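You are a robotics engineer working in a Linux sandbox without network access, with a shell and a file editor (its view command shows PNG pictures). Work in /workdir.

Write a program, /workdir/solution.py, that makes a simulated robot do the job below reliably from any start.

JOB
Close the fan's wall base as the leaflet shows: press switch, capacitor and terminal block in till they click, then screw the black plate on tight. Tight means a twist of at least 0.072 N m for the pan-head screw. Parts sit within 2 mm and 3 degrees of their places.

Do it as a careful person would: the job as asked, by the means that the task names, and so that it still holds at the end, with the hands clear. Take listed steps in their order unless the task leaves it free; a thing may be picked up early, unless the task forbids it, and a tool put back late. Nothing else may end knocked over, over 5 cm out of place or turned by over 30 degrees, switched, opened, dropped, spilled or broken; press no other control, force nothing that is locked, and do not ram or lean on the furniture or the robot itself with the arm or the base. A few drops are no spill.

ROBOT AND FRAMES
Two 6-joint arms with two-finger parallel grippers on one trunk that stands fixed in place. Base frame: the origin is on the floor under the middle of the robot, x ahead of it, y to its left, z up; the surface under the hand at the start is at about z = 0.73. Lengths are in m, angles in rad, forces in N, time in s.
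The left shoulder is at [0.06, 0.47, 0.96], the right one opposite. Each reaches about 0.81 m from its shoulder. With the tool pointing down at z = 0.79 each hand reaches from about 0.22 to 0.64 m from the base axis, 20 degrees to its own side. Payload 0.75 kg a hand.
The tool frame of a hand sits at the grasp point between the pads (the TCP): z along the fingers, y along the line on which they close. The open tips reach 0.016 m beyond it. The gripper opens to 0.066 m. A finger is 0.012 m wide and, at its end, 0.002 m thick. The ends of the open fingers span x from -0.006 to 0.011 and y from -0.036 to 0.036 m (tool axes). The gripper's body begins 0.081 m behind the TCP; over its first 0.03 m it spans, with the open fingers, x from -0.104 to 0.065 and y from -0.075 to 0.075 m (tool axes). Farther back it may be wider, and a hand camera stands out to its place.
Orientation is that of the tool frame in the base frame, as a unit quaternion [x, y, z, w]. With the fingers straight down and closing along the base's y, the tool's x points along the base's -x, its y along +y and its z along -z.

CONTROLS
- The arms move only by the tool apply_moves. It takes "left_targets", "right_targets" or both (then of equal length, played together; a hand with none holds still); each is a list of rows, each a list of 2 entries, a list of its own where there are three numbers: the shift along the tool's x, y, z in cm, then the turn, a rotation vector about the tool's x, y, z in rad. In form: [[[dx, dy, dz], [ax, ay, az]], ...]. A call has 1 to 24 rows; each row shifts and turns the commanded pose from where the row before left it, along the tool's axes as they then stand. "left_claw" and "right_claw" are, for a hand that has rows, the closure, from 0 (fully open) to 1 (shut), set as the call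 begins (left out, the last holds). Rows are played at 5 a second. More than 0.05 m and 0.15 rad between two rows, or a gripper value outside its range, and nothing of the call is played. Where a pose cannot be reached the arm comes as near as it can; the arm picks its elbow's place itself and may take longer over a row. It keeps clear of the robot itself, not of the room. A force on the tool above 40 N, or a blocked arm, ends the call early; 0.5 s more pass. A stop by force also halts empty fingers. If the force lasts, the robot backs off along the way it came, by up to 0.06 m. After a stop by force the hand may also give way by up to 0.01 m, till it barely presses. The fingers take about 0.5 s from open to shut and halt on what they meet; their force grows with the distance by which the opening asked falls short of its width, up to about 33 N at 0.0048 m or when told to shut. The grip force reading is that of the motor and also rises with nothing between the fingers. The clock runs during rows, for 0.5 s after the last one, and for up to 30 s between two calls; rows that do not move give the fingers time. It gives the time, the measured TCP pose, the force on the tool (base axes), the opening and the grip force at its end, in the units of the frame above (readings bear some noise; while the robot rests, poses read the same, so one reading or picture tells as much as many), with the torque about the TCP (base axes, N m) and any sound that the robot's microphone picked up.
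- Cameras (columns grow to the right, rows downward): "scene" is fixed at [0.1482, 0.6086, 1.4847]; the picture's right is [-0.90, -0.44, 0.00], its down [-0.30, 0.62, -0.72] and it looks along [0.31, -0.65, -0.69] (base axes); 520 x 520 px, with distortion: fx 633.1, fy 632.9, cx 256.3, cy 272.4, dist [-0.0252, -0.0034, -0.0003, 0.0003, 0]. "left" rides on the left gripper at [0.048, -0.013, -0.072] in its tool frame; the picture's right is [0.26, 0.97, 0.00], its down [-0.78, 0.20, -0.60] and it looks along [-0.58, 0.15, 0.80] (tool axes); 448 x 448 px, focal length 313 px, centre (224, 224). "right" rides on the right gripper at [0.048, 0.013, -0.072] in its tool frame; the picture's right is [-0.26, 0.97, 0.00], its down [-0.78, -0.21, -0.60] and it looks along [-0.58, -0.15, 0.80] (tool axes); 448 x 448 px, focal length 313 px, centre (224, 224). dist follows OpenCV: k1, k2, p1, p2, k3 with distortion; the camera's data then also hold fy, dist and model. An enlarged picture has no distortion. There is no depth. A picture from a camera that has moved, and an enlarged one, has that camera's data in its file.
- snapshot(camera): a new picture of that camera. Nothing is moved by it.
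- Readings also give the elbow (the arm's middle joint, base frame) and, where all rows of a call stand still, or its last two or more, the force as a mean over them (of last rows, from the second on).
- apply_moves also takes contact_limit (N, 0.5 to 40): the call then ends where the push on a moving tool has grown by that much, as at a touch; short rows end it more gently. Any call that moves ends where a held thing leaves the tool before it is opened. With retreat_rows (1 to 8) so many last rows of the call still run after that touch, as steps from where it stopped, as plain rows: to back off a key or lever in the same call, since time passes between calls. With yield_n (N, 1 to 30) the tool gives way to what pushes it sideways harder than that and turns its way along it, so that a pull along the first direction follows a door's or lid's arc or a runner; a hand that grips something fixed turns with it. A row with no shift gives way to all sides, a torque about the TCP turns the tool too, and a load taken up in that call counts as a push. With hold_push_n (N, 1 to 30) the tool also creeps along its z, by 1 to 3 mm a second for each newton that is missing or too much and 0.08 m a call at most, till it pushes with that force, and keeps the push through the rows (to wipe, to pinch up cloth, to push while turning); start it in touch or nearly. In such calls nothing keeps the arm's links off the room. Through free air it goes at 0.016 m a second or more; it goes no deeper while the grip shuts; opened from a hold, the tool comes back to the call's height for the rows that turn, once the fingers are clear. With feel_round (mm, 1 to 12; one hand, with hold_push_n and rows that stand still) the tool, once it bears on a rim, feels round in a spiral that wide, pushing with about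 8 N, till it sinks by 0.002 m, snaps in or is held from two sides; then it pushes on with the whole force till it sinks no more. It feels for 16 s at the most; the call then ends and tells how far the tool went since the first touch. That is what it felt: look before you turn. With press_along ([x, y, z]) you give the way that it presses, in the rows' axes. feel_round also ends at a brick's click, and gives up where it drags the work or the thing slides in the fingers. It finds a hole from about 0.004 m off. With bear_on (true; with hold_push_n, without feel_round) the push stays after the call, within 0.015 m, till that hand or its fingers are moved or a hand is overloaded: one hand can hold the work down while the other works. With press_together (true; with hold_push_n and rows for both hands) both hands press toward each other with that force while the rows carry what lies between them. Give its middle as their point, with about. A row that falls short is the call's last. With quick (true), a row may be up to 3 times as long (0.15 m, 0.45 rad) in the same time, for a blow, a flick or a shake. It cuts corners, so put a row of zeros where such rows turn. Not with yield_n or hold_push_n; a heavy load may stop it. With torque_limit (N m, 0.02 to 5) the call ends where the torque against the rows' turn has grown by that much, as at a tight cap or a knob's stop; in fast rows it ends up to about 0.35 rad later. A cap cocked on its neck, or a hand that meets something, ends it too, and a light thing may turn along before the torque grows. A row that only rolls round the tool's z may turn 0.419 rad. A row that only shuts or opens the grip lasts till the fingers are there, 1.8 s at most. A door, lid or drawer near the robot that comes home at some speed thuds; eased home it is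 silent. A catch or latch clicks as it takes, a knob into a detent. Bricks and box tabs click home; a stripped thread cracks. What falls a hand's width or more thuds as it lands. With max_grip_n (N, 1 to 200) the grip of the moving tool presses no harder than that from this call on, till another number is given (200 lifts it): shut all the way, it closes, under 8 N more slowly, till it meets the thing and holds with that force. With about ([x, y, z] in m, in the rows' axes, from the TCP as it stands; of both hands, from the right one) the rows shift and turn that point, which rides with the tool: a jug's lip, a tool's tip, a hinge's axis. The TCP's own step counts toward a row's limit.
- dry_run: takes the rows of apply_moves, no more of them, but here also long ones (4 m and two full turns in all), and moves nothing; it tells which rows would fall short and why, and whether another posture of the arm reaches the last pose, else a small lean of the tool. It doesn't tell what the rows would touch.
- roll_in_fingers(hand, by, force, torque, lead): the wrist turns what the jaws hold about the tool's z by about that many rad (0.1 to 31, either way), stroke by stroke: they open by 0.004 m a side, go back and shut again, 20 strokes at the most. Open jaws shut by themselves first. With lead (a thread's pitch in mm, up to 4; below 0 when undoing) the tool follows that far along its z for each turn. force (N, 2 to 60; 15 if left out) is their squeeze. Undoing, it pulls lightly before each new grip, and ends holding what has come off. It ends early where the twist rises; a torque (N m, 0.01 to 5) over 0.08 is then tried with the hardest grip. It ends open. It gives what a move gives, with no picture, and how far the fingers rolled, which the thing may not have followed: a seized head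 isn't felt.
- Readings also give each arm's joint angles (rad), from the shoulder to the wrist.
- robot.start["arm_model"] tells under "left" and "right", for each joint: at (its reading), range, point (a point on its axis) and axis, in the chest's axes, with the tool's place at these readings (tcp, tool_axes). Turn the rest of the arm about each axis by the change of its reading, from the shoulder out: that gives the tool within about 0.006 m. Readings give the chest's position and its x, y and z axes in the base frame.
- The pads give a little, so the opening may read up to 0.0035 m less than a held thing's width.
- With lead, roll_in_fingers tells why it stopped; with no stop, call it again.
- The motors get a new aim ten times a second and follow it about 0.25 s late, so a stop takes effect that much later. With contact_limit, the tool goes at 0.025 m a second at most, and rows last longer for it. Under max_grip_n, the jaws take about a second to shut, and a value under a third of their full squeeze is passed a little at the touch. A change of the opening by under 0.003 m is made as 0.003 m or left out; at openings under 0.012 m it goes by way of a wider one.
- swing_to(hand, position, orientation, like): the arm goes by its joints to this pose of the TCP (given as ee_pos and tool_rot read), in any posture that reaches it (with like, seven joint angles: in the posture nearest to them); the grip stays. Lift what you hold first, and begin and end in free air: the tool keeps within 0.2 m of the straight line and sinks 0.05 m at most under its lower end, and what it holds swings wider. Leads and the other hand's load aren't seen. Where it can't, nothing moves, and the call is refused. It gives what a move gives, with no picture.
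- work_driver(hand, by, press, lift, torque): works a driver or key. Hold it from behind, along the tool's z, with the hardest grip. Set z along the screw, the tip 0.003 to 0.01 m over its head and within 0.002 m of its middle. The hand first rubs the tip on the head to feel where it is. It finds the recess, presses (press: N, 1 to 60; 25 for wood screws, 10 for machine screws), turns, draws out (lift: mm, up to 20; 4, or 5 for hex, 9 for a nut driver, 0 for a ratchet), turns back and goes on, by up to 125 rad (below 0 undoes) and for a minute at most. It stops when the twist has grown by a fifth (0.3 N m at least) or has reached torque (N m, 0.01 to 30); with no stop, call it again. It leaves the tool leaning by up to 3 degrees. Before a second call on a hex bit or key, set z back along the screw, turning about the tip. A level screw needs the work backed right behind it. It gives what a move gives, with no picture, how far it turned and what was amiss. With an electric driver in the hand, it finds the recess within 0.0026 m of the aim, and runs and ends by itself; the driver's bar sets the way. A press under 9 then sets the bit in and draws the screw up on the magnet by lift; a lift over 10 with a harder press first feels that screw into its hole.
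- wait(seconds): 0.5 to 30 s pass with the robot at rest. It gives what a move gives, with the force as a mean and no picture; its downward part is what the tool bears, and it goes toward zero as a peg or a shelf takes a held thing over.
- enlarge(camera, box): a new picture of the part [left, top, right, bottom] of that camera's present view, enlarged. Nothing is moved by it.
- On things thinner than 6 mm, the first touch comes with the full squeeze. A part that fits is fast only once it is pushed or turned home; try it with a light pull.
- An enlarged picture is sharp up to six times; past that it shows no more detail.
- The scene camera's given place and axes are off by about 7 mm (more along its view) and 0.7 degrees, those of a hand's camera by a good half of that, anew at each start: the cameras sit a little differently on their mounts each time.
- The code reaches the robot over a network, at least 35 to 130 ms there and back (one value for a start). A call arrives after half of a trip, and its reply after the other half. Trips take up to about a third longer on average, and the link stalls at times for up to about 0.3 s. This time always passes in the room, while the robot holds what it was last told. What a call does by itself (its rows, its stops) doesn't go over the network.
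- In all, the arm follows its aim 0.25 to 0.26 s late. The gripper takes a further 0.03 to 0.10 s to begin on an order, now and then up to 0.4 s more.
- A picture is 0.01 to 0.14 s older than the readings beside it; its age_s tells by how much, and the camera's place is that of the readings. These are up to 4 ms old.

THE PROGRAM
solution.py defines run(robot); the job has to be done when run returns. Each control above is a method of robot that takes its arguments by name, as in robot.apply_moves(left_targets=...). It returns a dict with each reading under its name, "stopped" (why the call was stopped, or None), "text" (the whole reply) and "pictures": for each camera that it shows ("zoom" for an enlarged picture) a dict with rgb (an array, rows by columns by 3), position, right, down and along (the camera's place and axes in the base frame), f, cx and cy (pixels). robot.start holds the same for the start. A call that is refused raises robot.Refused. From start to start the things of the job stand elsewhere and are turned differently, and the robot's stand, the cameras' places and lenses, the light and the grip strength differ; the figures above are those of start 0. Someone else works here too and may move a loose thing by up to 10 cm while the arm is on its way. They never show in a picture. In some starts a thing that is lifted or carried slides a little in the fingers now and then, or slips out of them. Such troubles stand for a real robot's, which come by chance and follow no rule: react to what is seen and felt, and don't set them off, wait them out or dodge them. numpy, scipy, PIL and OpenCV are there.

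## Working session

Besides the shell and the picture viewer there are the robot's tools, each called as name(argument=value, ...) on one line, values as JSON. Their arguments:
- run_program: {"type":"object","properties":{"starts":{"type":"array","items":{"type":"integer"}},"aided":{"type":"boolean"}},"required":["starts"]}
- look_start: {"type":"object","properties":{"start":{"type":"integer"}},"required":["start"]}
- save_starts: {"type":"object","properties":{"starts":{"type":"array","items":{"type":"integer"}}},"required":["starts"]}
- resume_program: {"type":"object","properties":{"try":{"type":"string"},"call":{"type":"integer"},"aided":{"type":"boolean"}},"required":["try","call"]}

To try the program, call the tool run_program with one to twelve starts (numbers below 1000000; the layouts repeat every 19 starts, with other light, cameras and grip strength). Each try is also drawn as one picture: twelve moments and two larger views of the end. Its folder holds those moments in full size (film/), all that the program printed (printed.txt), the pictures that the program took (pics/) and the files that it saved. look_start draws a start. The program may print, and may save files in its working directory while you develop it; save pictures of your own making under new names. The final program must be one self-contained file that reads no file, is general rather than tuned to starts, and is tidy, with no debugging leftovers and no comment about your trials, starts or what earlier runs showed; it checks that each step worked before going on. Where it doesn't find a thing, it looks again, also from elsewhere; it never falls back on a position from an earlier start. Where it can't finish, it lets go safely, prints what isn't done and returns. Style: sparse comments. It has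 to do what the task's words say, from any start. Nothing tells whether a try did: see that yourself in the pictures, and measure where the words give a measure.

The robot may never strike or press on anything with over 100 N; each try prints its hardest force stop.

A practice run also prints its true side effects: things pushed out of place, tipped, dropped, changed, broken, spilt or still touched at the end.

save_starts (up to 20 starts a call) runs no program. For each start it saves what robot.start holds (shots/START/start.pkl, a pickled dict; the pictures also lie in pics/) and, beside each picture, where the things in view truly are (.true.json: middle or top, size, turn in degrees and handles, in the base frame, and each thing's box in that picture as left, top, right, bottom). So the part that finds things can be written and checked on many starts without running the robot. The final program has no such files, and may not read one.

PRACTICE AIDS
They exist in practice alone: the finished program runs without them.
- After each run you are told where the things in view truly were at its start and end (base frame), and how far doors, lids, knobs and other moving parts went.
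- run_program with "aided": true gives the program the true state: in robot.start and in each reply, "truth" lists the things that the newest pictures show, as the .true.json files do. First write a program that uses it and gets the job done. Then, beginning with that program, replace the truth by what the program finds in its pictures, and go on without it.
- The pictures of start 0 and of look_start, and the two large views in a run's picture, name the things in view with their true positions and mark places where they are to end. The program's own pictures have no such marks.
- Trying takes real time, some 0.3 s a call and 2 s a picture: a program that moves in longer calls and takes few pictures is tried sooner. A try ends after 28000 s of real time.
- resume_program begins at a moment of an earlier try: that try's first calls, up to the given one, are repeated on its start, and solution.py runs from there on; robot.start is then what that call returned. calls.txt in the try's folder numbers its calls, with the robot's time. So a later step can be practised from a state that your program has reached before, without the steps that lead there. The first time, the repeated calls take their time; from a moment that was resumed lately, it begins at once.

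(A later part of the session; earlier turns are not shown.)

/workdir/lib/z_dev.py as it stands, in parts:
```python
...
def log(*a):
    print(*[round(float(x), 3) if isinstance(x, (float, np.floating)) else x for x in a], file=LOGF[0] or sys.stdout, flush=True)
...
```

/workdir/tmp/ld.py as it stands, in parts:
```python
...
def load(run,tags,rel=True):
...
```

run_program(starts=[10,11,12,13,14,15,16,17,18], aided=true)

```text
start 10: the program ran to its end; ended at 332 s after 259 calls; force stops 0; side effects: none; picture: runs/053_start10/film.png
truly, at the start (base frame, m): black hanger plate middle [0.418, -0.285, 0.748], turned -176.0 degrees; rotary switch block middle [0.489, 0.169, 0.756], turned 92.0 degrees; plug-in capacitor middle [0.408, 0.112, 0.746], turned 179.0 degrees; terminal block middle [0.463, 0.119, 0.747], turned 94.0 degrees; pan-head screw middle [0.357, 0.215, 0.733], turned 144.0 degrees; pan-head screw middle [0.546, 0.346, 0.742], turned -136.0 degrees; pan-head screw middle [0.545, 0.295, 0.742], turned -147.0 degrees; pan-head screw middle [0.493, 0.248, 0.742], turned -43.0 degrees; green screwdriver middle [0.401, 0.247, 0.754], turned -90.0 degrees; open base housing middle [0.463, -0.054, 0.769], turned -90.0 degrees; cradle board middle [0.463, -0.058, 0.749], turned -90.0 degrees; blue shorts middle [0.702, 0.333, 0.763], its own corners (two of the hem, then the upper outer ends) [[0.754, 0.324, 0.731], [0.749, 0.441, 0.731], [0.641, 0.455, 0.733], [0.614, 0.306, 0.733]], the middle of its top edge [0.686, 0.411, 0.731], 18% lying open; wall base leaflet middle [0.704, -0.06, 0.863], turned -89.0 degrees
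truly, at the end (base frame, m): black hanger plate middle [0.362, -0.206, 0.748], turned -177.0 degrees; rotary switch block middle [0.437, 0.247, 0.756], turned 168.0 degrees; plug-in capacitor middle [0.355, 0.191, 0.746], turned 179.0 degrees; terminal block middle [0.41, 0.197, 0.747], turned 93.0 degrees; pan-head screw middle [0.277, 0.199, 0.733], turned 68.0 degrees; pan-head screw middle [0.496, 0.423, 0.742], turned -136.0 degrees; pan-head screw middle [0.495, 0.372, 0.742], turned -147.0 degrees; pan-head screw middle [0.441, 0.325, 0.742], turned -42.0 degrees; green screwdriver middle [0.349, 0.326, 0.754], turned -91.0 degrees; open base housing middle [0.407, 0.025, 0.769], turned -92.0 degrees; cradle board middle [0.407, 0.02, 0.749], turned -91.0 degrees; blue shorts middle [0.702, 0.333, 0.763], its own corners (two of the hem, then the upper outer ends) [[0.754, 0.324, 0.731], [0.749, 0.441, 0.731], [0.641, 0.455, 0.733], [0.614, 0.306, 0.733]], the middle of its top edge [0.686, 0.411, 0.731], 18% lying open; yellow t-shirt middle [0.679, -0.453, 0.765], its own corners (two of the hem, then the upper outer ends) [[0.76, -0.458, 0.732], [0.684, -0.476, 0.731], [0.663, -0.355, 0.731], [0.74, -0.526, 0.733]], the middle of its top edge [0.587, -0.4, 0.732], 17% lying open; wall base leaflet middle [0.704, -0.06, 0.863], turned -89.0 degrees

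start 11: the program ran to its end; ended at 343 s after 259 calls; force stops 0; side effects: none; picture: runs/053_start11/film.png
truly, at the start (base frame, m): black hanger plate middle [0.513, -0.353, 0.748], turned -90.0 degrees; rotary switch block middle [0.568, 0.147, 0.761], turned -90.0 degrees; plug-in capacitor middle [0.575, 0.253, 0.746], turned 91.0 degrees; terminal block middle [0.583, 0.346, 0.747], turned -134.0 degrees; pan-head screw middle [0.533, 0.292, 0.743], turned -178.0 degrees; pan-head screw middle [0.536, 0.342, 0.743], turned -19.0 degrees; pan-head screw middle [0.549, 0.194, 0.743], turned 150.0 degrees; pan-head screw middle [0.625, 0.128, 0.733], turned -113.0 degrees; green screwdriver middle [0.451, 0.247, 0.754], turned -90.0 degrees; open base housing middle [0.513, -0.054, 0.769], turned -90.0 degrees; cradle board middle [0.513, -0.058, 0.749], turned -90.0 degrees
truly, at the end (base frame, m): black hanger plate middle [0.386, -0.276, 0.748], turned -94.0 degrees; rotary switch block middle [0.475, 0.219, 0.761], turned -94.0 degrees; plug-in capacitor middle [0.492, 0.324, 0.746], turned 87.0 degrees; terminal block middle [0.508, 0.416, 0.747], turned -138.0 degrees; pan-head screw middle [0.452, 0.367, 0.742], turned 128.0 degrees; pan-head screw middle [0.461, 0.415, 0.742], turned 26.0 degrees; pan-head screw middle [0.461, 0.267, 0.742], turned 96.0 degrees; pan-head screw middle [0.667, 0.195, 0.733], turned -157.0 degrees; open base housing middle [0.404, 0.024, 0.769], turned -94.0 degrees; cradle board middle [0.405, 0.019, 0.749], turned -94.0 degrees; wall base leaflet middle [0.757, -0.111, 0.863], turned -94.0 degrees; blue shorts middle [0.752, 0.333, 0.763], its own corners (two of the hem, then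 the upper outer ends) [[0.804, 0.324, 0.731], [0.799, 0.441, 0.731], [0.691, 0.456, 0.733], [0.664, 0.306, 0.733]], the middle of its top edge [0.735, 0.411, 0.731], 18% lying open; green screwdriver middle [0.366, 0.327, 0.754], turned -95.0 degrees

start 12: the program ran to its end; ended at 377 s after 273 calls; force stops 0; side effects: none; picture: runs/053_start12/film.png
truly, at the start (base frame, m): black hanger plate middle [0.563, -0.353, 0.748], turned -90.0 degrees; rotary switch block middle [0.599, 0.154, 0.761], turned 50.0 degrees; plug-in capacitor middle [0.651, 0.237, 0.746], turned 73.0 degrees; terminal block middle [0.553, 0.341, 0.747], turned 9.0 degrees; pan-head screw middle [0.478, 0.106, 0.742], turned -168.0 degrees; pan-head screw middle [0.661, 0.09, 0.738], turned 21.0 degrees; pan-head screw middle [0.63, 0.307, 0.742], turned -28.0 degrees; pan-head screw middle [0.53, 0.123, 0.742], turned -171.0 degrees; green screwdriver middle [0.501, 0.247, 0.754], turned -90.0 degrees; open base housing middle [0.563, -0.054, 0.769], turned -90.0 degrees; cradle board middle [0.563, -0.058, 0.749], turned -90.0 degrees
truly, at the end (base frame, m): black hanger plate middle [0.418, -0.277, 0.748], turned -92.0 degrees; rotary switch block middle [0.462, 0.237, 0.755], turned 65.0 degrees; plug-in capacitor middle [0.527, 0.309, 0.746], turned 71.0 degrees; terminal block middle [0.434, 0.417, 0.747], turned 7.0 degrees; pan-head screw middle [0.347, 0.185, 0.742], turned -171.0 degrees; pan-head screw middle [0.631, 0.069, 0.733], turned -58.0 degrees; pan-head screw middle [0.509, 0.379, 0.742], turned -28.0 degrees; pan-head screw middle [0.4, 0.2, 0.742], turned -174.0 degrees; open base housing middle [0.425, 0.023, 0.769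], turned -92.0 degrees; cradle board middle [0.425, 0.018, 0.749], turned -92.0 degrees; green screwdriver middle [0.376, 0.325, 0.754], turned -93.0 degrees

start 13: the program ran to its end; ended at 354 s after 263 calls; force stops 0; side effects: none; picture: runs/053_start13/film.png
truly, at the start (base frame, m): black hanger plate middle [0.463, -0.403, 0.748], turned -90.0 degrees; rotary switch block middle [0.571, 0.106, 0.752], turned 0.0 degrees; plug-in capacitor middle [0.473, 0.27, 0.746], turned 1.0 degrees; terminal block middle [0.544, 0.249, 0.747], turned 100.0 degrees; pan-head screw middle [0.51, 0.143, 0.742], turned 51.0 degrees; pan-head screw middle [0.352, 0.129, 0.733], turned 166.0 degrees; pan-head screw middle [0.522, 0.059, 0.742], turned -127.0 degrees; pan-head screw middle [0.456, 0.069, 0.742], turned -86.0 degrees; open base housing middle [0.463, -0.104, 0.769], turned -90.0 degrees; green screwdriver middle [0.401, 0.197, 0.754], turned -90.0 degrees; cradle board middle [0.463, -0.108, 0.749], turned -90.0 degrees; wall base leaflet middle [0.699, -0.101, 0.863], turned -89.0 degrees
truly, at the end (base frame, m): black hanger plate middle [0.401, -0.281, 0.748], turned -93.0 degrees; rotary switch block middle [0.558, 0.084, 0.745], turned -49.0 degrees; plug-in capacitor middle [0.446, 0.39, 0.746], turned -3.0 degrees; terminal block middle [0.517, 0.365, 0.747], turned 97.0 degrees; pan-head screw middle [0.477, 0.261, 0.742], turned 48.0 degrees; pan-head screw middle [0.291, 0.128, 0.733], turned -141.0 degrees; pan-head screw middle [0.484, 0.177, 0.742], turned -130.0 degrees; pan-head screw middle [0.418, 0.19, 0.742], turned -88.0 degrees; open base housing middle [0.415, 0.019, 0.769], turned -93.0 degrees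; cradle board middle [0.415, 0.013, 0.749], turned -93.0 degrees; green screwdriver middle [0.37, 0.321, 0.754], turned -93.0 degrees; blue shorts middle [0.702, 0.283, 0.763], its own corners (two of the hem, then the upper outer ends) [[0.754, 0.274, 0.731], [0.749, 0.391, 0.731], [0.641, 0.405, 0.733], [0.614, 0.256, 0.733]], the middle of its top edge [0.686, 0.361, 0.731], 18% lying open; wall base leaflet middle [0.699, -0.101, 0.863], turned -89.0 degrees; yellow t-shirt middle [0.679, -0.503, 0.765], its own corners (two of the hem, then the upper outer ends) [[0.76, -0.508, 0.732], [0.684, -0.526, 0.731], [0.663, -0.405, 0.731], [0.74, -0.576, 0.733]], the middle of its top edge [0.587, -0.45, 0.732], 17% lying open

start 14: the program ran to its end; ended at 362 s after 267 calls; force stops 0; side effects: none; picture: runs/053_start14/film.png
truly, at the start (base frame, m): black hanger plate middle [0.463, -0.403, 0.748], turned -90.0 degrees; rotary switch block middle [0.522, 0.166, 0.756], turned 141.0 degrees; plug-in capacitor middle [0.572, 0.205, 0.741], turned -81.0 degrees; terminal block middle [0.476, 0.262, 0.747], turned 175.0 degrees; pan-head screw middle [0.554, 0.044, 0.742], turned 47.0 degrees; pan-head screw middle [0.569, 0.141, 0.733], turned 22.0 degrees; pan-head screw middle [0.567, 0.096, 0.733], turned -85.0 degrees; pan-head screw middle [0.532, 0.06, 0.742], turned 18.0 degrees; green screwdriver middle [0.401, 0.197, 0.754], turned -90.0 degrees; open base housing middle [0.463, -0.104, 0.769], turned -90.0 degrees; cradle board middle [0.463, -0.108, 0.749], turned -90.0 degrees; wall base leaflet middle [0.705, -0.164, 0.863], turned -96.0 degrees
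truly, at the end (base frame, m): black hanger plate middle [0.406, -0.275, 0.748], turned -92.0 degrees; rotary switch block middle [0.49, 0.29, 0.756], turned 139.0 degrees; plug-in capacitor middle [0.574, 0.204, 0.737], turned -76.0 degrees; terminal block middle [0.449, 0.388, 0.747], turned 172.0 degrees; pan-head screw middle [0.516, 0.167, 0.742], turned 44.0 degrees; pan-head screw middle [0.636, 0.109, 0.733], turned 82.0 degrees; pan-head screw middle [0.495, 0.184, 0.742], turned 15.0 degrees; open base housing middle [0.417, 0.025, 0.769], turned -93.0 degrees; cradle board middle [0.417, 0.019, 0.749], turned -93.0 degrees; green screwdriver middle [0.37, 0.327, 0.754], turned -93.0 degrees; blue shorts middle [0.702, 0.283, 0.763], its own corners (two of the hem, then the upper outer ends) [[0.754, 0.274, 0.731], [0.749, 0.391, 0.731], [0.641, 0.405, 0.733], [0.614, 0.256, 0.733]], the middle of its top edge [0.686, 0.361, 0.731], 18% lying open; wall base leaflet middle [0.705, -0.164, 0.863], turned -96.0 degrees; yellow t-shirt middle [0.679, -0.503, 0.765], its own corners (two of the hem, then the upper outer ends) [[0.76, -0.508, 0.732], [0.684, -0.526, 0.731], [0.663, -0.405, 0.731], [0.74, -0.576, 0.733]], the middle of its top edge [0.587, -0.45, 0.732], 17% lying open

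start 15: the program ran to its end; ended at 385 s after 283 calls; force stops 0; side effects: none; picture: runs/053_start15/film.png
truly, at the start (base frame, m): black hanger plate middle [0.463, -0.453, 0.748], turned -90.0 degrees; rotary switch block middle [0.531, 0.088, 0.756], turned -122.0 degrees; plug-in capacitor middle [0.554, 0.131, 0.746], turned 28.0 degrees; terminal block middle [0.483, 0.185, 0.747], turned -83.0 degrees; pan-head screw middle [0.509, 0.246, 0.743], turned -5.0 degrees; pan-head screw middle [0.396, 0.014, 0.743], turned 83.0 degrees; pan-head screw middle [0.58, 0.195, 0.733], turned 110.0 degrees; pan-head screw middle [0.459, 0.024, 0.743], turned -52.0 degrees; green screwdriver middle [0.401, 0.147, 0.754], turned -90.0 degrees; open base housing middle [0.463, -0.154, 0.769], turned -90.0 degrees; cradle board middle [0.463, -0.158, 0.749], turned -90.0 degrees; wall base leaflet middle [0.678, -0.123, 0.863], turned -92.0 degrees; blue shorts middle [0.702, 0.233, 0.763], its own corners (two of the hem, then the upper outer ends) [[0.754, 0.224, 0.731], [0.749, 0.341, 0.731], [0.641, 0.355, 0.733], [0.614, 0.206, 0.733]], the middle of its top edge [0.686, 0.311, 0.731], 18% lying open
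truly, at the end (base frame, m): black hanger plate middle [0.373, -0.261, 0.748], turned -93.0 degrees; rotary switch block middle [0.469, 0.275, 0.756], turned -126.0 degrees; plug-in capacitor middle [0.494, 0.317, 0.746], turned 24.0 degrees; terminal block middle [0.426, 0.375, 0.747], turned -86.0 degrees; pan-head screw middle [0.326, 0.21, 0.742], turned 148.0 degrees; pan-head screw middle [0.392, 0.215, 0.742], turned -104.0 degrees; open base housing middle [0.387, 0.039, 0.769], turned -93.0 degrees; cradle board middle [0.387, 0.034, 0.749], turned -93.0 degrees; green screwdriver middle [0.341, 0.342, 0.754], turned -94.0 degrees; blue shorts middle [0.702, 0.233, 0.763], its own corners (two of the hem, then the upper outer ends) [[0.754, 0.224, 0.731], [0.749, 0.341, 0.731], [0.641, 0.355, 0.733], [0.614, 0.206, 0.733]], the middle of its top edge [0.686, 0.311, 0.731], 18% lying open; yellow t-shirt middle [0.679, -0.553, 0.765], its own corners (two of the hem, then the upper outer ends) [[0.76, -0.558, 0.732], [0.684, -0.576, 0.731], [0.663, -0.455, 0.731], [0.74, -0.626, 0.733]], the middle of its top edge [0.587, -0.5, 0.732], 17% lying open; wall base leaflet middle [0.678, -0.123, 0.863], turned -92.0 degrees

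start 16: the program ran to its end; ended at 349 s after 260 calls; force stops 0; side effects: none; picture: runs/053_start16/film.png
truly, at the start (base frame, m): black hanger plate middle [0.472, -0.35, 0.748], turned -69.0 degrees; rotary switch block middle [0.508, 0.128, 0.756], turned -135.0 degrees; plug-in capacitor middle [0.614, 0.161, 0.744], turned -43.0 degrees; terminal block middle [0.576, 0.29, 0.747], turned -104.0 degrees; pan-head screw middle [0.543, 0.249, 0.742], turned 117.0 degrees; pan-head screw middle [0.576, 0.112, 0.742], turned 1.0 degrees; pan-head screw middle [0.553, 0.343, 0.742], turned -15.0 degrees; pan-head screw middle [0.625, 0.23, 0.733], turned 44.0 degrees; green screwdriver middle [0.451, 0.247, 0.754], turned -90.0 degrees; open base housing middle [0.513, -0.054, 0.769], turned -90.0 degrees; cradle board middle [0.513, -0.058, 0.749], turned -90.0 degrees
truly, at the end (base frame, m): black hanger plate middle [0.361, -0.276, 0.748], turned -72.0 degrees; rotary switch block middle [0.426, 0.198, 0.756], turned -140.0 degrees; plug-in capacitor middle [0.546, 0.174, 0.737], turned -78.0 degrees; terminal block middle [0.506, 0.356, 0.747], turned -108.0 degrees; pan-head screw middle [0.47, 0.317, 0.742], turned 113.0 degrees; pan-head screw middle [0.494, 0.178, 0.742], turned -2.0 degrees; pan-head screw middle [0.487, 0.411, 0.742], turned -20.0 degrees; pan-head screw middle [0.625, 0.23, 0.733], turned 44.0 degrees; blue shorts middle [0.752, 0.333, 0.763], its own corners (two of the hem, then the upper outer ends) [[0.804, 0.324, 0.731], [0.799, 0.441, 0.731], [0.691, 0.456, 0.733], [0.664, 0.306, 0.733]], the middle of its top edge [0.735, 0.411, 0.731], 18% lying open; open base housing middle [0.418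, 0.019, 0.769], turned -94.0 degrees; cradle board middle [0.418, 0.013, 0.749], turned -94.0 degrees; green screwdriver middle [0.377, 0.322, 0.754], turned -94.0 degrees; wall base leaflet middle [0.765, -0.017, 0.863], turned -87.0 degrees

start 17: the program ran to its end; ended at 375 s after 267 calls; force stops 0; side effects: none; picture: runs/053_start17/film.png
truly, at the start (base frame, m): black hanger plate middle [0.484, -0.336, 0.748], turned -179.0 degrees; rotary switch block middle [0.568, 0.147, 0.761], turned -90.0 degrees; plug-in capacitor middle [0.597, 0.236, 0.746], turned -161.0 degrees; terminal block middle [0.571, 0.307, 0.75], turned -90.0 degrees; pan-head screw middle [0.579, 0.267, 0.743], turned -173.0 degrees; pan-head screw middle [0.401, 0.166, 0.733], turned 87.0 degrees; pan-head screw middle [0.615, 0.189, 0.733], turned -25.0 degrees; pan-head screw middle [0.543, 0.303, 0.743], turned 12.0 degrees; open base housing middle [0.513, -0.054, 0.769], turned -90.0 degrees; cradle board middle [0.513, -0.058, 0.749], turned -90.0 degrees; green screwdriver middle [0.451, 0.247, 0.754], turned -90.0 degrees; wall base leaflet middle [0.746, -0.106, 0.863], turned -95.0 degrees
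truly, at the end (base frame, m): black hanger plate middle [0.368, -0.254, 0.748], turned 179.0 degrees; rotary switch block middle [0.468, 0.226, 0.761], turned -92.0 degrees; plug-in capacitor middle [0.501, 0.313, 0.746], turned -163.0 degrees; terminal block middle [0.478, 0.385, 0.75], turned -92.0 degrees; pan-head screw middle [0.484, 0.345, 0.742], turned -126.0 degrees; pan-head screw middle [0.285, 0.153, 0.733], turned -57.0 degrees; pan-head screw middle [0.615, 0.189, 0.733], turned -25.0 degrees; pan-head screw middle [0.45, 0.384, 0.742], turned 59.0 degrees; green screwdriver middle [0.354, 0.33, 0.754], turned -92.0 degrees; open base housing middle [0.404, 0.029, 0.769], turned -92.0 degrees; cradle board middle [0.404, 0.023, 0.749], turned -92.0 degrees; blue shorts middle [0.752, 0.333, 0.763], its own corners (two of the hem, then the upper outer ends) [[0.804, 0.324, 0.731], [0.799, 0.441, 0.731], [0.691, 0.455, 0.733], [0.664, 0.306, 0.733]], the middle of its top edge [0.736, 0.411, 0.731], 18% lying open

start 18: the program ran to its end; ended at 339 s after 261 calls; force stops 0; side effects: none; picture: runs/053_start18/film.png
truly, at the start (base frame, m): black hanger plate middle [0.421, -0.428, 0.748], turned 154.0 degrees; rotary switch block middle [0.49, 0.021, 0.756], turned 122.0 degrees; plug-in capacitor middle [0.495, 0.15, 0.746], turned -139.0 degrees; terminal block middle [0.572, 0.13, 0.742], turned 86.0 degrees; pan-head screw middle [0.486, 0.083, 0.742], turned 2.0 degrees; pan-head screw middle [0.484, 0.221, 0.742], turned 0.0 degrees; pan-head screw middle [0.565, 0.036, 0.738], turned -17.0 degrees; pan-head screw middle [0.551, -0.012, 0.742], turned 107.0 degrees; open base housing middle [0.463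, -0.154, 0.769], turned -90.0 degrees; cradle board middle [0.463, -0.158, 0.749], turned -90.0 degrees; green screwdriver middle [0.401, 0.147, 0.754], turned -90.0 degrees; wall base leaflet middle [0.689, -0.147, 0.863], turned -90.0 degrees
truly, at the end (base frame, m): black hanger plate middle [0.346, -0.244, 0.748], turned 150.0 degrees; rotary switch block middle [0.441, 0.201, 0.756], turned 163.0 degrees; plug-in capacitor middle [0.454, 0.329, 0.746], turned -143.0 degrees; terminal block middle [0.577, 0.13, 0.738], turned 86.0 degrees; pan-head screw middle [0.441, 0.262, 0.742], turned -1.0 degrees; pan-head screw middle [0.499, 0.164, 0.742], turned 104.0 degrees; open base housing middle [0.402, 0.029, 0.769], turned -93.0 degrees; cradle board middle [0.402, 0.024, 0.749], turned -93.0 degrees; blue shorts middle [0.702, 0.233, 0.763], its own corners (two of the hem, then the upper outer ends) [[0.754, 0.224, 0.731], [0.749, 0.341, 0.731], [0.641, 0.355, 0.733], [0.614, 0.206, 0.733]], the middle of its top edge [0.686, 0.311, 0.731], 18% lying open; green screwdriver middle [0.359, 0.332, 0.754], turned -94.0 degrees; wall base leaflet middle [0.689, -0.147, 0.863], turned -90.0 degrees; yellow t-shirt middle [0.679, -0.553, 0.765], its own corners (two of the hem, then the upper outer ends) [[0.76, -0.558, 0.732], [0.684, -0.576, 0.731], [0.663, -0.455, 0.731], [0.74, -0.626, 0.733]], the middle of its top edge [0.587, -0.5, 0.732], 17% lying open
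```

```bash
cd /workdir && for s in 0 2 9 12; do echo "--- $s"; grep -av "^register\|^blobs\|^head\|^settle\|^notice\|^lens\|^white" runs/052_start$s/out.txt | cut -c1-200 | head -50; done
```

```text
--- 0
=== DONE 0 calibrating 52 107.9
plate spot [ 0.47 -0.31  0.68 -0.03 -0.02 -1.64] score 0.43 share 0.69
plate [  470.44  -306.41   680.17   -18.58    19.95 -1636.64] share 0.59
off workplace [105.01 -85.58   0.     0.     0.     0.89]
drag 0.4 0.0
gap 0.002
  short [ 15.78  -5.68   2.02   6.6  -17.07 -15.33]
  then [ 11.61  -5.46   2.37   7.73 -22.19 -19.59] [14.6, 9.9, -5.4]
  then [  9.73  -5.38   2.7    5.36 -25.04 -30.64] [15.3, 7.8, -5.6]
  then [ -1.53  -1.93   2.17   0.08 -16.51 -33.39] [11.4, 5.4, -2.0]
  short [-10.77   3.74  -0.14  -2.97  12.72   2.86]
  then [-11.03   4.08  -0.87  -6.1   21.93  10.41] [-17.7, -16.0, 9.8]
  then [-11.4    4.32  -1.6   -9.98  32.19  18.14] [-20.2, -15.7, 11.2]
  then [ 7.96  3.22 -0.57  7.   16.02 20.58] [-11.8, -7.6, 4.7]
  then [ 8.28  3.87  0.1  18.48  6.9  20.8 ] [4.0, 12.3, 2.6]
  short [ 19.48 -18.82   0.75 -20.78   0.75 -24.17]
  then [ 19.86 -16.3    1.31 -19.62  -5.42 -34.74] [-2.4, -18.4, 7.4]
  then [ 20.13 -16.73   1.71 -23.77 -10.96 -43.94] [-3.0, -23.4, 7.4]
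  then [ 10.33  -5.31   2.57 -12.7  -21.61 -37.85] [0.2, -14.2, 6.2]
  then [ 10.59  -5.18   2.92 -10.57 -26.19 -43.44] [15.4, 5.5, 7.7]
off workplace [  9.66  -5.69   0.     0.     0.   -29.09]
=== DONE 1 bringing the board near 97 188.4
checkpoint s02 call 97 time 188.4
things 7 [-6.35 -1.9   0.  ]
end 262 348.0
--- 2
=== DONE 0 calibrating 49 105.8
plate spot [ 0.44 -0.45  0.69 -0.06 -0.08  1.48] score 0.41 share 0.74
plate [ 433.12 -446.56  683.01  -64.15  -52.47 1497.37] share 0.77
off workplace [  99.16 -234.36    0.      0.      0.     -2.83]
drag 0.398 5.0
gap 0.002
  short [ 12.26  -1.58   3.61   6.74 -23.63  -2.14]
  then [  2.09  -1.07   3.16   6.31 -19.61 -12.03] [12.5, 3.8, -5.7]
  short [ 1.27 -0.61  0.5   1.17 -2.52 -8.7 ]
  [67 apply_moves t=142] stopped in row 6 (right hand): the force on the tool passed its limit at 40 N (the readings are from after the stop); the commanded pose is now the measured one
TROUBLE bringing the board near : a move was stopped: stopped in row 6 (right hand): the force on the tool passed its limit at 40 N (the readings are from after the stop); the commanded pose is now th
plate spot [ 0.34 -0.44  0.68 -0.05 -0.05  1.49] score 0.32 share 0.74
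plate [ 338.97 -436.18  683.87  -63.47  -55.59 1493.3 ] share 0.71
off workplace [   4.95 -224.88    0.      0.      0.    -12.97]
drag 0.398 5.0
gap 0.002
  short [ 4.77 -0.09  0.4   3.61 -7.46 -9.21]
  short [ 4.67 -0.09  0.39  3.54 -7.3  -9.13]
  short [ 22.79 -21.55   0.86 -23.82  -3.52 -38.66]
  then [ 22.86 -22.07   0.81 -29.3   -3.5  -47.2 ] [-10.8, -28.7, 8.6]
  then [ 22.24 -18.23   1.33 -29.17 -10.94 -52.78] [-7.5, -27.2, 8.3]
  then [ 22.37 -18.64   1.54 -31.13 -14.13 -61.86] [-2.2, -23.6, 7.0]
  then [  6.29  -2.57   2.05 -17.89 -21.43 -46.08] [-1.1, -17.7, 5.3]
off workplace [ -1.29  -3.27   0.     0.     0.   -48.74]
=== DONE 1 bringing the board near 117 231.8
checkpoint s02 call 117 time 231.8
things 7 [ 5.94 -0.55  0.  ]
end 287 415.4
--- 9
=== DONE 0 calibrating 50 105.4
plate spot [ 0.46 -0.4   0.68  0.01  0.01  0.01] score 0.59 share 1.00
plate [ 462.18 -399.99  679.59    3.22    4.48    9.11] share 0.71
off workplace [  59.46 -130.62    0.      0.      0.      9.65]
drag 0.4 0.0
gap 0.002
  short [ 14.46  -6.54   2.66   5.12 -16.89  -8.66]
  then [  5.33  -4.21   1.57   3.05 -13.74 -17.68] [10.5, 4.3, -4.5]
  short [-8.23  0.61 -1.07 -7.05 16.37 -1.48]
  then [ -8.52   0.83  -1.87 -15.07  26.01   5.3 ] [-18.7, -15.6, 12.0]
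  then [ -4.67   1.8   -2.12 -18.05  29.11  10.97] [-13.4, -8.7, 8.4]
  short [ 20.57 -19.77   1.08 -21.29  -6.48 -27.76]
  then [ 19.62 -19.22   1.06 -24.92  -5.36 -38.38] [-9.1, -28.3, 9.3]
  then [ 15.72  -9.65   1.82 -13.5  -16.01 -40.97] [-5.2, -21.0, 5.7]
  then [ 15.84 -10.1    1.88 -13.64 -16.81 -50.24] [-1.0, -19.2, 7.4]
  then [ 16.07 -10.45   2.09 -14.82 -21.21 -59.04] [11.1, -4.2, 9.5]
off workplace [ 14.93  -9.27   0.     0.     0.   -41.77]
=== DONE 1 bringing the board near 91 180.8
checkpoint s02 call 91 time 180.8
things 7 [-2.46  3.    0.  ]
end 260 368.0
--- 12grep: runs/052_start12/out.txt: No such file or directory
```

```bash
cd /workdir && grep -a "TROUBLE\|FAILED\|Traceback\|^things\|checkpoint" runs/05[23]_start*/out.txt | cut -c1-150 && du -sh runs/052_start0 && cat > tmp/t50.py <<'E'
import pickle, cv2, numpy as np
K=pickle.load(open('runs/052_start9/log.pkl','rb'))
S=[k for k in K if k['tag']=='survey']
ims=[cv2.resize(cv2.imdecode(k['mosaic'],1),(640,640),interpolation=cv2.INTER_AREA) for k in S]
cv2.imwrite('tmp/out.png',np.vstack([np.hstack(ims[:3]),np.hstack(ims[3:6])]))
print(S[0]['truth'][0])
E
python tmp/t50.py
```

```text
runs/052_start0/out.txt:checkpoint s02 call 97 time 188.4
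runs/052_start0/out.txt:things 7 [-6.35 -1.9   0.  ]
runs/052_start1/out.txt:checkpoint s02 call 92 time 175.1
runs/052_start1/out.txt:things 7 [ 0.04 -1.45  0.  ]
runs/052_start2/out.txt:TROUBLE bringing the board near : a move was stopped: stopped in row 6 (right hand): the force on the tool passed its limit at
runs/052_start2/out.txt:checkpoint s02 call 117 time 231.8
runs/052_start2/out.txt:things 7 [ 5.94 -0.55  0.  ]
runs/052_start3/out.txt:checkpoint s02 call 92 time 177.2
runs/052_start3/out.txt:things 7 [ 0.82 -0.01  0.  ]
runs/052_start4/out.txt:checkpoint s02 call 92 time 181.8
runs/052_start4/out.txt:things 7 [-0.86 -2.26  0.  ]
runs/052_start5/out.txt:checkpoint s02 call 97 time 193.2
runs/052_start5/out.txt:things 7 [-1.87 -1.39  0.  ]
runs/052_start6/out.txt:checkpoint s02 call 100 time 194.1
runs/052_start6/out.txt:things 7 [-1.85  7.7   0.  ]
runs/052_start7/out.txt:checkpoint s02 call 93 time 175.5
runs/052_start7/out.txt:things 7 [-0.    1.93  0.  ]
runs/052_start8/out.txt:checkpoint s02 call 94 time 174.7
runs/052_start8/out.txt:things 7 [-4.37 -0.35  0.  ]
runs/052_start9/out.txt:checkpoint s02 call 91 time 180.8
runs/052_start9/out.txt:things 7 [-2.46  3.    0.  ]
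runs/053_start10/out.txt:checkpoint s02 call 93 time 171.6
runs/053_start10/out.txt:things 7 [ 1.09 -0.37  0.  ]
runs/053_start11/out.txt:checkpoint s02 call 94 time 183.3
runs/053_start11/out.txt:things 7 [2.25 2.57 0.  ]
runs/053_start12/out.txt:checkpoint s02 call 101 time 195.4
runs/053_start12/out.txt:things 7 [-8.64 -2.44  0.  ]
runs/053_start13/out.txt:checkpoint s02 call 96 time 179.6
runs/053_start13/out.txt:things 7 [-1.4  -0.22  0.  ]
runs/053_start14/out.txt:checkpoint s02 call 96 time 178.1
runs/053_start14/out.txt:things 7 [-11.5    1.53   0.  ]
runs/053_start15/out.txt:checkpoint s02 call 115 time 214.7
runs/053_start15/out.txt:things 7 [ 2.37 -4.18  0.  ]
runs/053_start16/out.txt:checkpoint s02 call 94 time 179.1
runs/053_start16/out.txt:things 7 [-2.64 -0.43  0.  ]
runs/053_start17/out.txt:checkpoint s02 call 99 time 201.9
runs/053_start17/out.txt:things 7 [ 1.24 -2.6   0.  ]
runs/053_start18/out.txt:checkpoint s02 call 94 time 170.5
runs/053_start18/out.txt:things 7 [ 1.16 -3.38  0.  ]
75M	runs/052_start0
{'name': 'black hanger plate', 'centre': [0.408, -0.282, 0.748], 'size': [0.25, 0.129, 0.018], 'yaw': -92.0, 'tilt': 0, 'foot_top_z': [0.739, 0.757]}
```

View /workdir/tmp/out.png

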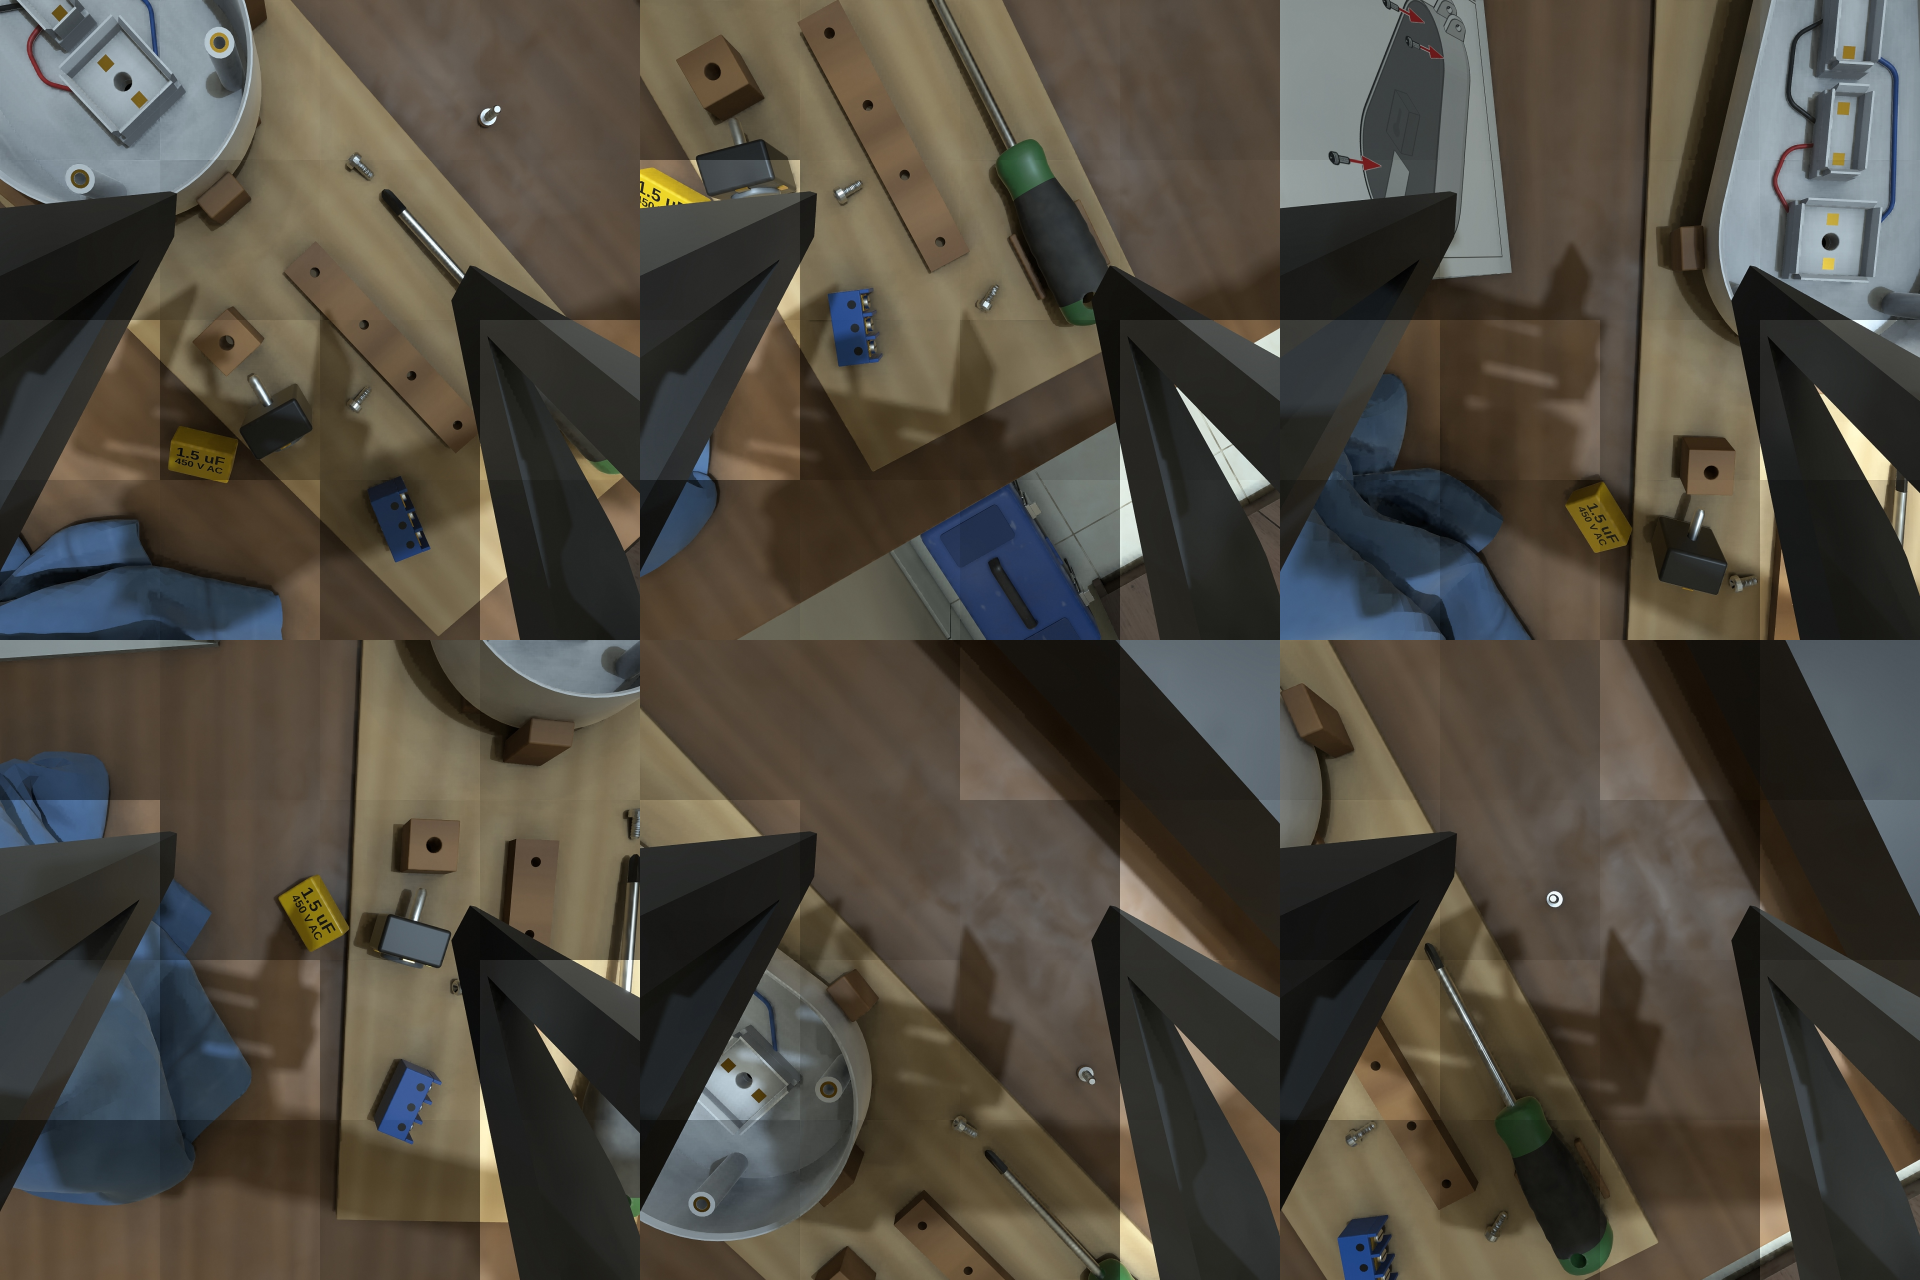

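```bash
cd /workdir && cat tmp/ld.py; cat tmp/kv.py; cat lib/h_hand.py
```

```text
from meas import *
def load(run,tags,rel=True):
    out=[]
    for d in pickle.load(open(f'/workdir/runs/{run}/log.pkl','rb')):
        if d['tag'] in tags:
            vs=[View(p,p['pose']) for p in d['views']]
            for v in vs:
                v.hide_fingers(d['tool'],d['gap'],.001)
                if rel: v.pose=inv(flat_frame(*d['places'][0]))@v.pose
            out.append(vs)
    return out
def grid(im,xs,ys,pitch,step=20):
    for x in range(int(np.ceil(xs[0]/step))*step,xs[1],step):
        u=int((x-xs[0])/pitch); cv2.line(im,(u,0),(u,6),(0,255,0)); cv2.putText(im,str(x),(u-10,18),0,.35,(0,255,0))
    for y in range(int(np.ceil(ys[0]/step))*step,ys[1],step):
        u=int((ys[1]-y)/pitch); cv2.line(im,(0,u),(6,u),(0,255,0)); cv2.putText(im,str(y),(8,u+4),0,.35,(0,255,0))
    return im
KINDS={'switch':'SWITCH','capac':'CAPACITOR','terminal':'TERMINAL','head screw':'SCREW'}
def closes(run):
    """yields (kind, truth dict, [[whole,zoom]...], record)"""
    L=[d for d in pickle.load(open(f'/workdir/runs/{run}/log.pkl','rb')) if d['tag']=='close']
    for i in range(0,len(L)-2,3):
        t=L[i]['thing']; kind=[globals()[v] for k,v in KINDS.items() if k in t['name']][0]; V=[]
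        for d in L[i:i+3]:
            vs=[View(p,p['pose']) for p in d['views']]
            for v in vs: v.hide_fingers(d['tool'],d['gap'],.0007)
            V.append(vs)
        yield kind,t,V,L[i]
def crop(v,c,r,n=200,pts=(),gamma=.7):
    u=v.project(c); k=n/(v.scale(c)*2*r); M=np.array([[k,0,n/2-k*u[0]],[0,k,n/2-k*u[1]]])
    im=cv2.warpAffine((255*(np.clip(v.rgb,0,255)/255)**gamma).astype(np.uint8),M,(n,n),flags=cv2.INTER_CUBIC)
    if len(pts):
        for a,b in v.project(pts)*k+M[:,2]:
            if 0<=a<n and 0<=b<n: cv2.circle(im,(int(a*8),int(b*8)),5,(255,0,0),-1,cv2.LINE_AA,3)
    return im
"""kv.py run/log.pkl tag,tag [first n] -> out.png of kept views with their points"""
from S import *
ims=[]
for path in sys.argv[1].split(','):
  for d in pickle.load(open('/workdir/runs/'+path,'rb')):
    if d['tag'] in sys.argv[2].split(','):
        p=d['views'][-1]; v=View(p,p['pose']); v.rgb=255*(v.rgb/255)**.7
        pts=d.get('points',())
        if 'kind' in d and 'pose' in d: pts=carry(d['pose'],[k for k in (*PARTS,SCREW) if k.name==d['kind']][0].corners)
        im=overlay(v,pts[::2] if len(pts)>60 else pts,k=float(os.environ.get('K',.8))); cv2.putText(im,'%s %s'%(d['tag'],d.get('call','')),(5,18),0,.6,(255,255,0),2); ims.append(im)
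if len(sys.argv)>3: ims=ims[int(sys.argv[3]):][:int(sys.argv[4])]
print(len(ims)); sheet('out.png',ims,int(os.environ.get('C',4)))
# Picking up and putting down

OPENING = 9 * MM


class Hand:
    """Handles the small things with the left arm."""

    def __init__(self, bench):
        self.bench, self.rig, self.arm = bench, bench.rig, bench.rig.left
        self.thing = self.hold = None
        self.misses = []

    def ease(self, kind, pose, among=True):
        """How easy each grip is on a thing at a pose: 1 at best, below 0 where it cannot be had."""
        tools, ease = pose @ kind.grips, np.full(len(kind.grips), -1.0)
        k = np.nonzero(among & (tools[:, 2, 2] < -0.55))[0]
        slack = np.minimum(self.arm.slack(tools[k]), self.arm.slack(moved(tools[k], Z * 0.045))) - 0.03
        for width in np.unique(kind.widths[k[slack > 0]]):
            chosen = (slack > 0) & (kind.widths[k] == width)
            T = tools[k[chosen]]
            ends, rest = self.rig.world.rooms(T, width + OPENING)
            wider = self.rig.world.above(carry(T, finger_points(width + OPENING + 5 * MM)[0]), False).min(1)
            margins = slack[chosen] / 0.15, (ends + kind.give) / (2.5 * MM - 0.7 * kind.give), (rest - 3 * MM) / (8 * MM)
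            least = np.minimum(np.min(margins, 0), 1)
            ease[k[chosen]] = least * np.where(least > 0, (1 - 0.3 * (wider < -kind.give)) * (0.85 - 0.15 * T[:, 2, 2]), 1)
        for miss in self.misses:
            alike = (norm(tools[:, :3, 3] - miss[:3, 3]) < 0.015) & ((tools[:, :3, :3] * miss[:3, :3]).sum((1, 2)) > 2.9)
            ease[alike & (ease > 0)] *= 0.3
        return ease * (1 - 0.1 * norm(carry(kind.grips, TIP[None] - BITE * Z)[:, 0]) / (6 * MM) * (kind is not SCREW))

    def clearings(self):
        """Some free, level places where a thing can be put down and taken anew."""
        world = self.rig.world
        spots = np.array([(x, y, 0) for x in np.arange(0.3, 0.62, 0.02) for y in np.arange(0.12, 0.44, 0.02)])
        rings = spots[:, None] + np.vstack([drum(r, (0,), n=20) for r in (0, 8, 17, 27)])
        levels = world.level(rings, world.wide)
        spots[:, 2] = levels[:, 0]
        board = carry(inv(self.rig.board), spots) / MM
        safe = np.where(spots[:, 2] > TABLE + MM, board[:, 1] < 370, spots[:, 1] < self.bench.home[1, 3] + 0.5)
        spots = spots[(np.ptp(world.level(rings), axis=1) < MM) & (levels.max(1) < spots[:, 2] + MM) & (spots[:, 2] < TABLE + 0.012) & safe]
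        crowd = np.maximum(0, world.level(spots[:, None] + np.vstack([drum(r, (0,)) for r in (45, 70, 110)]), world.wide) - spots[:, 2:])
        chosen = []
        for spot in spots[np.argsort(crowd.mean(1) + 0.03 * norm(spots - (0.45, 0.25, TABLE)))]:
            if len(chosen) < 3 and all(norm(spot - other) > 0.07 for other in chosen):
                chosen.append(spot)
        return chosen

    def plan(self, thing, goals, content):
        """The thing's pose, a grip on it, and where to put it on the way to a goal; None for the goal itself."""
        kind = thing.kind
        poses = [thing.pose @ spin for spin in (kind.spins if kind is SCREW and abs(thing.pose[2, 2]) > 0.9 else kind.spins[:1])]
        eases = np.array([self.ease(kind, pose) for pose in poses])
        here, spin = eases.max(0), eases.argmax(0)
        last = np.max([self.ease(kind, goal, kind.fitting) for goal in goals], 0)
        options = [(np.minimum(here, last), None)]
        if options[0][0].max() < content:
            stages = []
            for spot, (release, rest), yaw in itertools.product(self.clearings(), kind.rests, np.arange(0, 360, 20) * DEG):
                put, lying = (moved(turn(Z * yaw) @ T, spot - Z * carry(T, kind.corners)[:, 2].min()) for T in (release, rest))
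                stages += [(put @ s, lying @ s) for s in (kind.spins if kind is not SCREW else kind.spins[:1])]
            takes = [self.ease(kind, lying, last > 0) for _, lying in stages]
            onward = np.array([np.minimum(take, last).max() for take in takes])
            for (put, _), value in zip(stages, onward):
                if value > 0:
                    options.append((0.5 * np.minimum(np.minimum(here, self.ease(kind, put, here > 0)), value), put))
            if max(value.max() for value, _ in options) <= 0:
                options += [(0.2 * np.minimum(here, self.ease(kind, put, here > 0)), put) for put, _ in stages]
        values, put = max(options, key=lambda option: option[0].max())
        k = values.argmax()
        log("plan", kind.name, "direct %.2f chosen %.2f here %.2f last %.2f" % (options[0][0].max(), values[k], here.max(), last.max()),  # dbg
            "lean %.0f" % (np.arccos(-(poses[spin[k]] @ kind.grips[k])[2, 2]) / DEG), None if put is None else twist(put))  # dbg
        if values[k] <= 0:
            raise Trouble(f"the {kind.name} cannot be gripped where it lies")
        return poses[spin[k]], k, put

    def pick(self, thing, pose, k):
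        rig, arm, kind = self.rig, self.arm, thing.kind
        grip, width = kind.grips[k], kind.widths[k]
        rig.travel(arm, moved(pose @ grip, Z * 0.045), gap=width + OPENING)
        rig.glide(arm, moved(pose @ grip, Z * (kind.reach + 0.006)), pace=10 * MM, rest=1)
        shot = Shot(self.rig, arm)
        spread = spread_along(pose, np.eye(4), (2 * MM, 2 * MM, 0.8 * MM, 0.01, 0.01, 0.03))
        seen, _, share = kind.refine([shot.zoom(pose[:3, 3], 1.5 * kind.size)], pose, spread, 4 * MM)
        keep(rig, shot, "pregrasp", kind=kind.name, pose=seen)  # dbg
        log("pregrasp", (seen - pose)[:3, 3] * 1000, "share %.2f" % share)  # dbg
        if share < 0.35:
            raise Trouble(f"the {kind.name} is not where it was")
        tool = moved(pose @ grip, (seen - pose)[:3, 3] * (1, 1, 0))
        tool = moved(tool, Z * np.clip(0.3 * MM - rig.world.rooms(tool[None], width + OPENING)[0][0], 0, kind.give + MM))
        self.misses.append(tool)
        if rig.lower(arm, carry(tool, TIP)) > (1.7 if kind is SCREW else 3) * MM:
            raise Trouble(f"the fingers do not get round the {kind.name}")
        rig.jaws(arm, 0.0)
        log("grip %.1f of %.1f" % (arm.gap / MM, width / MM), (carry(arm.pose(), TIP) - carry(tool, TIP)) * 1000)  # dbg
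        if not width - 4 * MM < arm.gap < width + 3 * MM:
            raise Trouble(f"the fingers did not close on the {kind.name}")
        self.thing, self.hold = thing, inv(arm.pose()) @ moved(pose, (seen - pose)[:3, 3])
        self.hold[1, 3] = inv(grip)[1, 3]
        self.bench.loose.remove(thing)
        self.bench.chart()
        rig.rise(arm)
        self.check_hold()
        self.misses.pop()

    def check_hold(self):
        """Measure how the thing sits in the fingers."""
        arm, kind = self.arm, self.thing.kind
        shot = Shot(self.rig, arm)
        pose = shot.tool @ self.hold
        view = shot.zoom(pose[:3, 3], 1.3 * kind.size)
        spread = spread_along(pose, shot.tool, (2 * MM, 0.4 * MM, 2 * MM, 0.03, 0.1, 0.04))
        seen, _, share = kind.refine([view], pose, spread, 4 * MM)
        if share < 0.6:
            log("hold doubtful %.2f" % share)  # dbg
            seen, share = max((seen, share), kind.search_in_fingers([view], pose, shot.tool, spread), key=lambda result: result[1])
        keep(self.rig, shot, "hold", kind=kind.name, pose=seen)  # dbg
        log("hold", twist(inv(shot.tool) @ seen @ inv(self.hold))[3:] / DEG, ((inv(shot.tool) @ seen) - self.hold)[:3, 3] * 1000, "share %.2f gap %.1f" % (share, arm.gap / MM))  # dbg
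        if share < 0.35 or arm.gap < 3 * MM:
            raise Trouble(f"the {kind.name} has slipped")
        self.hold = inv(shot.tool) @ seen
        arm.held = carry(self.hold, kind.corners)

    def bring(self, pose, rise):
        """Carry the thing to some height over a pose, and look at it there."""
        self.rig.travel(self.arm, moved(pose, Z * max(rise + 0.015, 0.045)) @ inv(self.hold))
        self.rig.glide(self.arm, moved(pose, Z * rise) @ inv(self.hold), pace=10 * MM, rest=1)
        self.check_hold()
        tool = pose @ inv(self.hold)
        ends, rest = self.rig.world.rooms(tool[None], self.arm.gap)
        log("bring slack %.2f ends %.1f rest %.1f" % (self.arm.slack(tool), ends[0] / MM, rest[0] / MM))  # dbg
        if self.arm.slack(tool) < 0 or ends[0] < -4 * MM or rest[0] < -2 * MM:
            raise Trouble(f"the {self.thing.kind.name} has shifted in the fingers")

    def let_go(self):
        rig, arm = self.rig, self.arm
        pose = arm.pose() @ self.hold
        rig.jaws(arm, arm.gap + OPENING)
        thing, self.thing, arm.held = self.thing, None, None
        thing.pose = pose
        rig.rise(arm, pace=8 * MM)
        return thing

    def put_down(self, pose):
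        self.bring(pose, 0.012)
        self.rig.glide(self.arm, moved(pose, Z * 0.008) @ inv(self.hold))
        self.rig.lower(self.arm, pose[:3, 3], self.hold[:3, 3], 1.5 * MM)
        self.bench.loose.insert(0, self.let_go())
        self.bench.chart()

    def get_free(self):
        """After a mishap: lay down what is still held, or note where it was lost."""
        rig, arm = self.rig, self.arm
        if self.thing is None:
            return
        self.bench.lost = carry(arm.pose(), TIP)
        if arm.gap > 3 * MM:
            rig.rise(arm)
            for spot, yaw in itertools.product(self.clearings(), np.array([0, 30, -30, 60, -60, 90, -90]) * DEG):
                tool = turn(Z * yaw) @ arm.pose()
                solid = carry(tool, np.vstack([carry(self.hold, self.thing.kind.corners), finger_points(arm.gap)[0], BODY]))
                tool = moved(tool, spot + Z * MM - np.r_[carry(tool, TIP)[:2], solid[:, 2].min()])
                if min(arm.slack(tool), arm.slack(moved(tool, Z * 0.045))) > 0 and rig.world.room(tool[None], arm.gap)[0] > -5 * MM:
                    rig.travel(arm, moved(tool, Z * 0.045))
                    rig.glide(arm, tool, pace=6 * MM, free=False)
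                    self.bench.loose.insert(0, self.let_go())
                    return
        self.forget()

    def forget(self):
        self.thing = self.arm.held = None

    def fetch(self, kind, goals):
        """Take up a thing of a kind in a grip that lets it be fitted at one of the goals."""
        for content in (0.5, 0.15, 0.02, 0.02, 0.02):
            thing = self.bench.find(kind)
            pose, k, put = self.plan(thing, goals(), content)
            self.pick(thing, pose, k)
            if put is None:
                return max(goals(), key=lambda goal: self.ease(kind, goal, np.arange(len(kind.grips)) == k)[k])
            self.put_down(put)
        raise Trouble(f"the {kind.name} cannot be turned upright")
```

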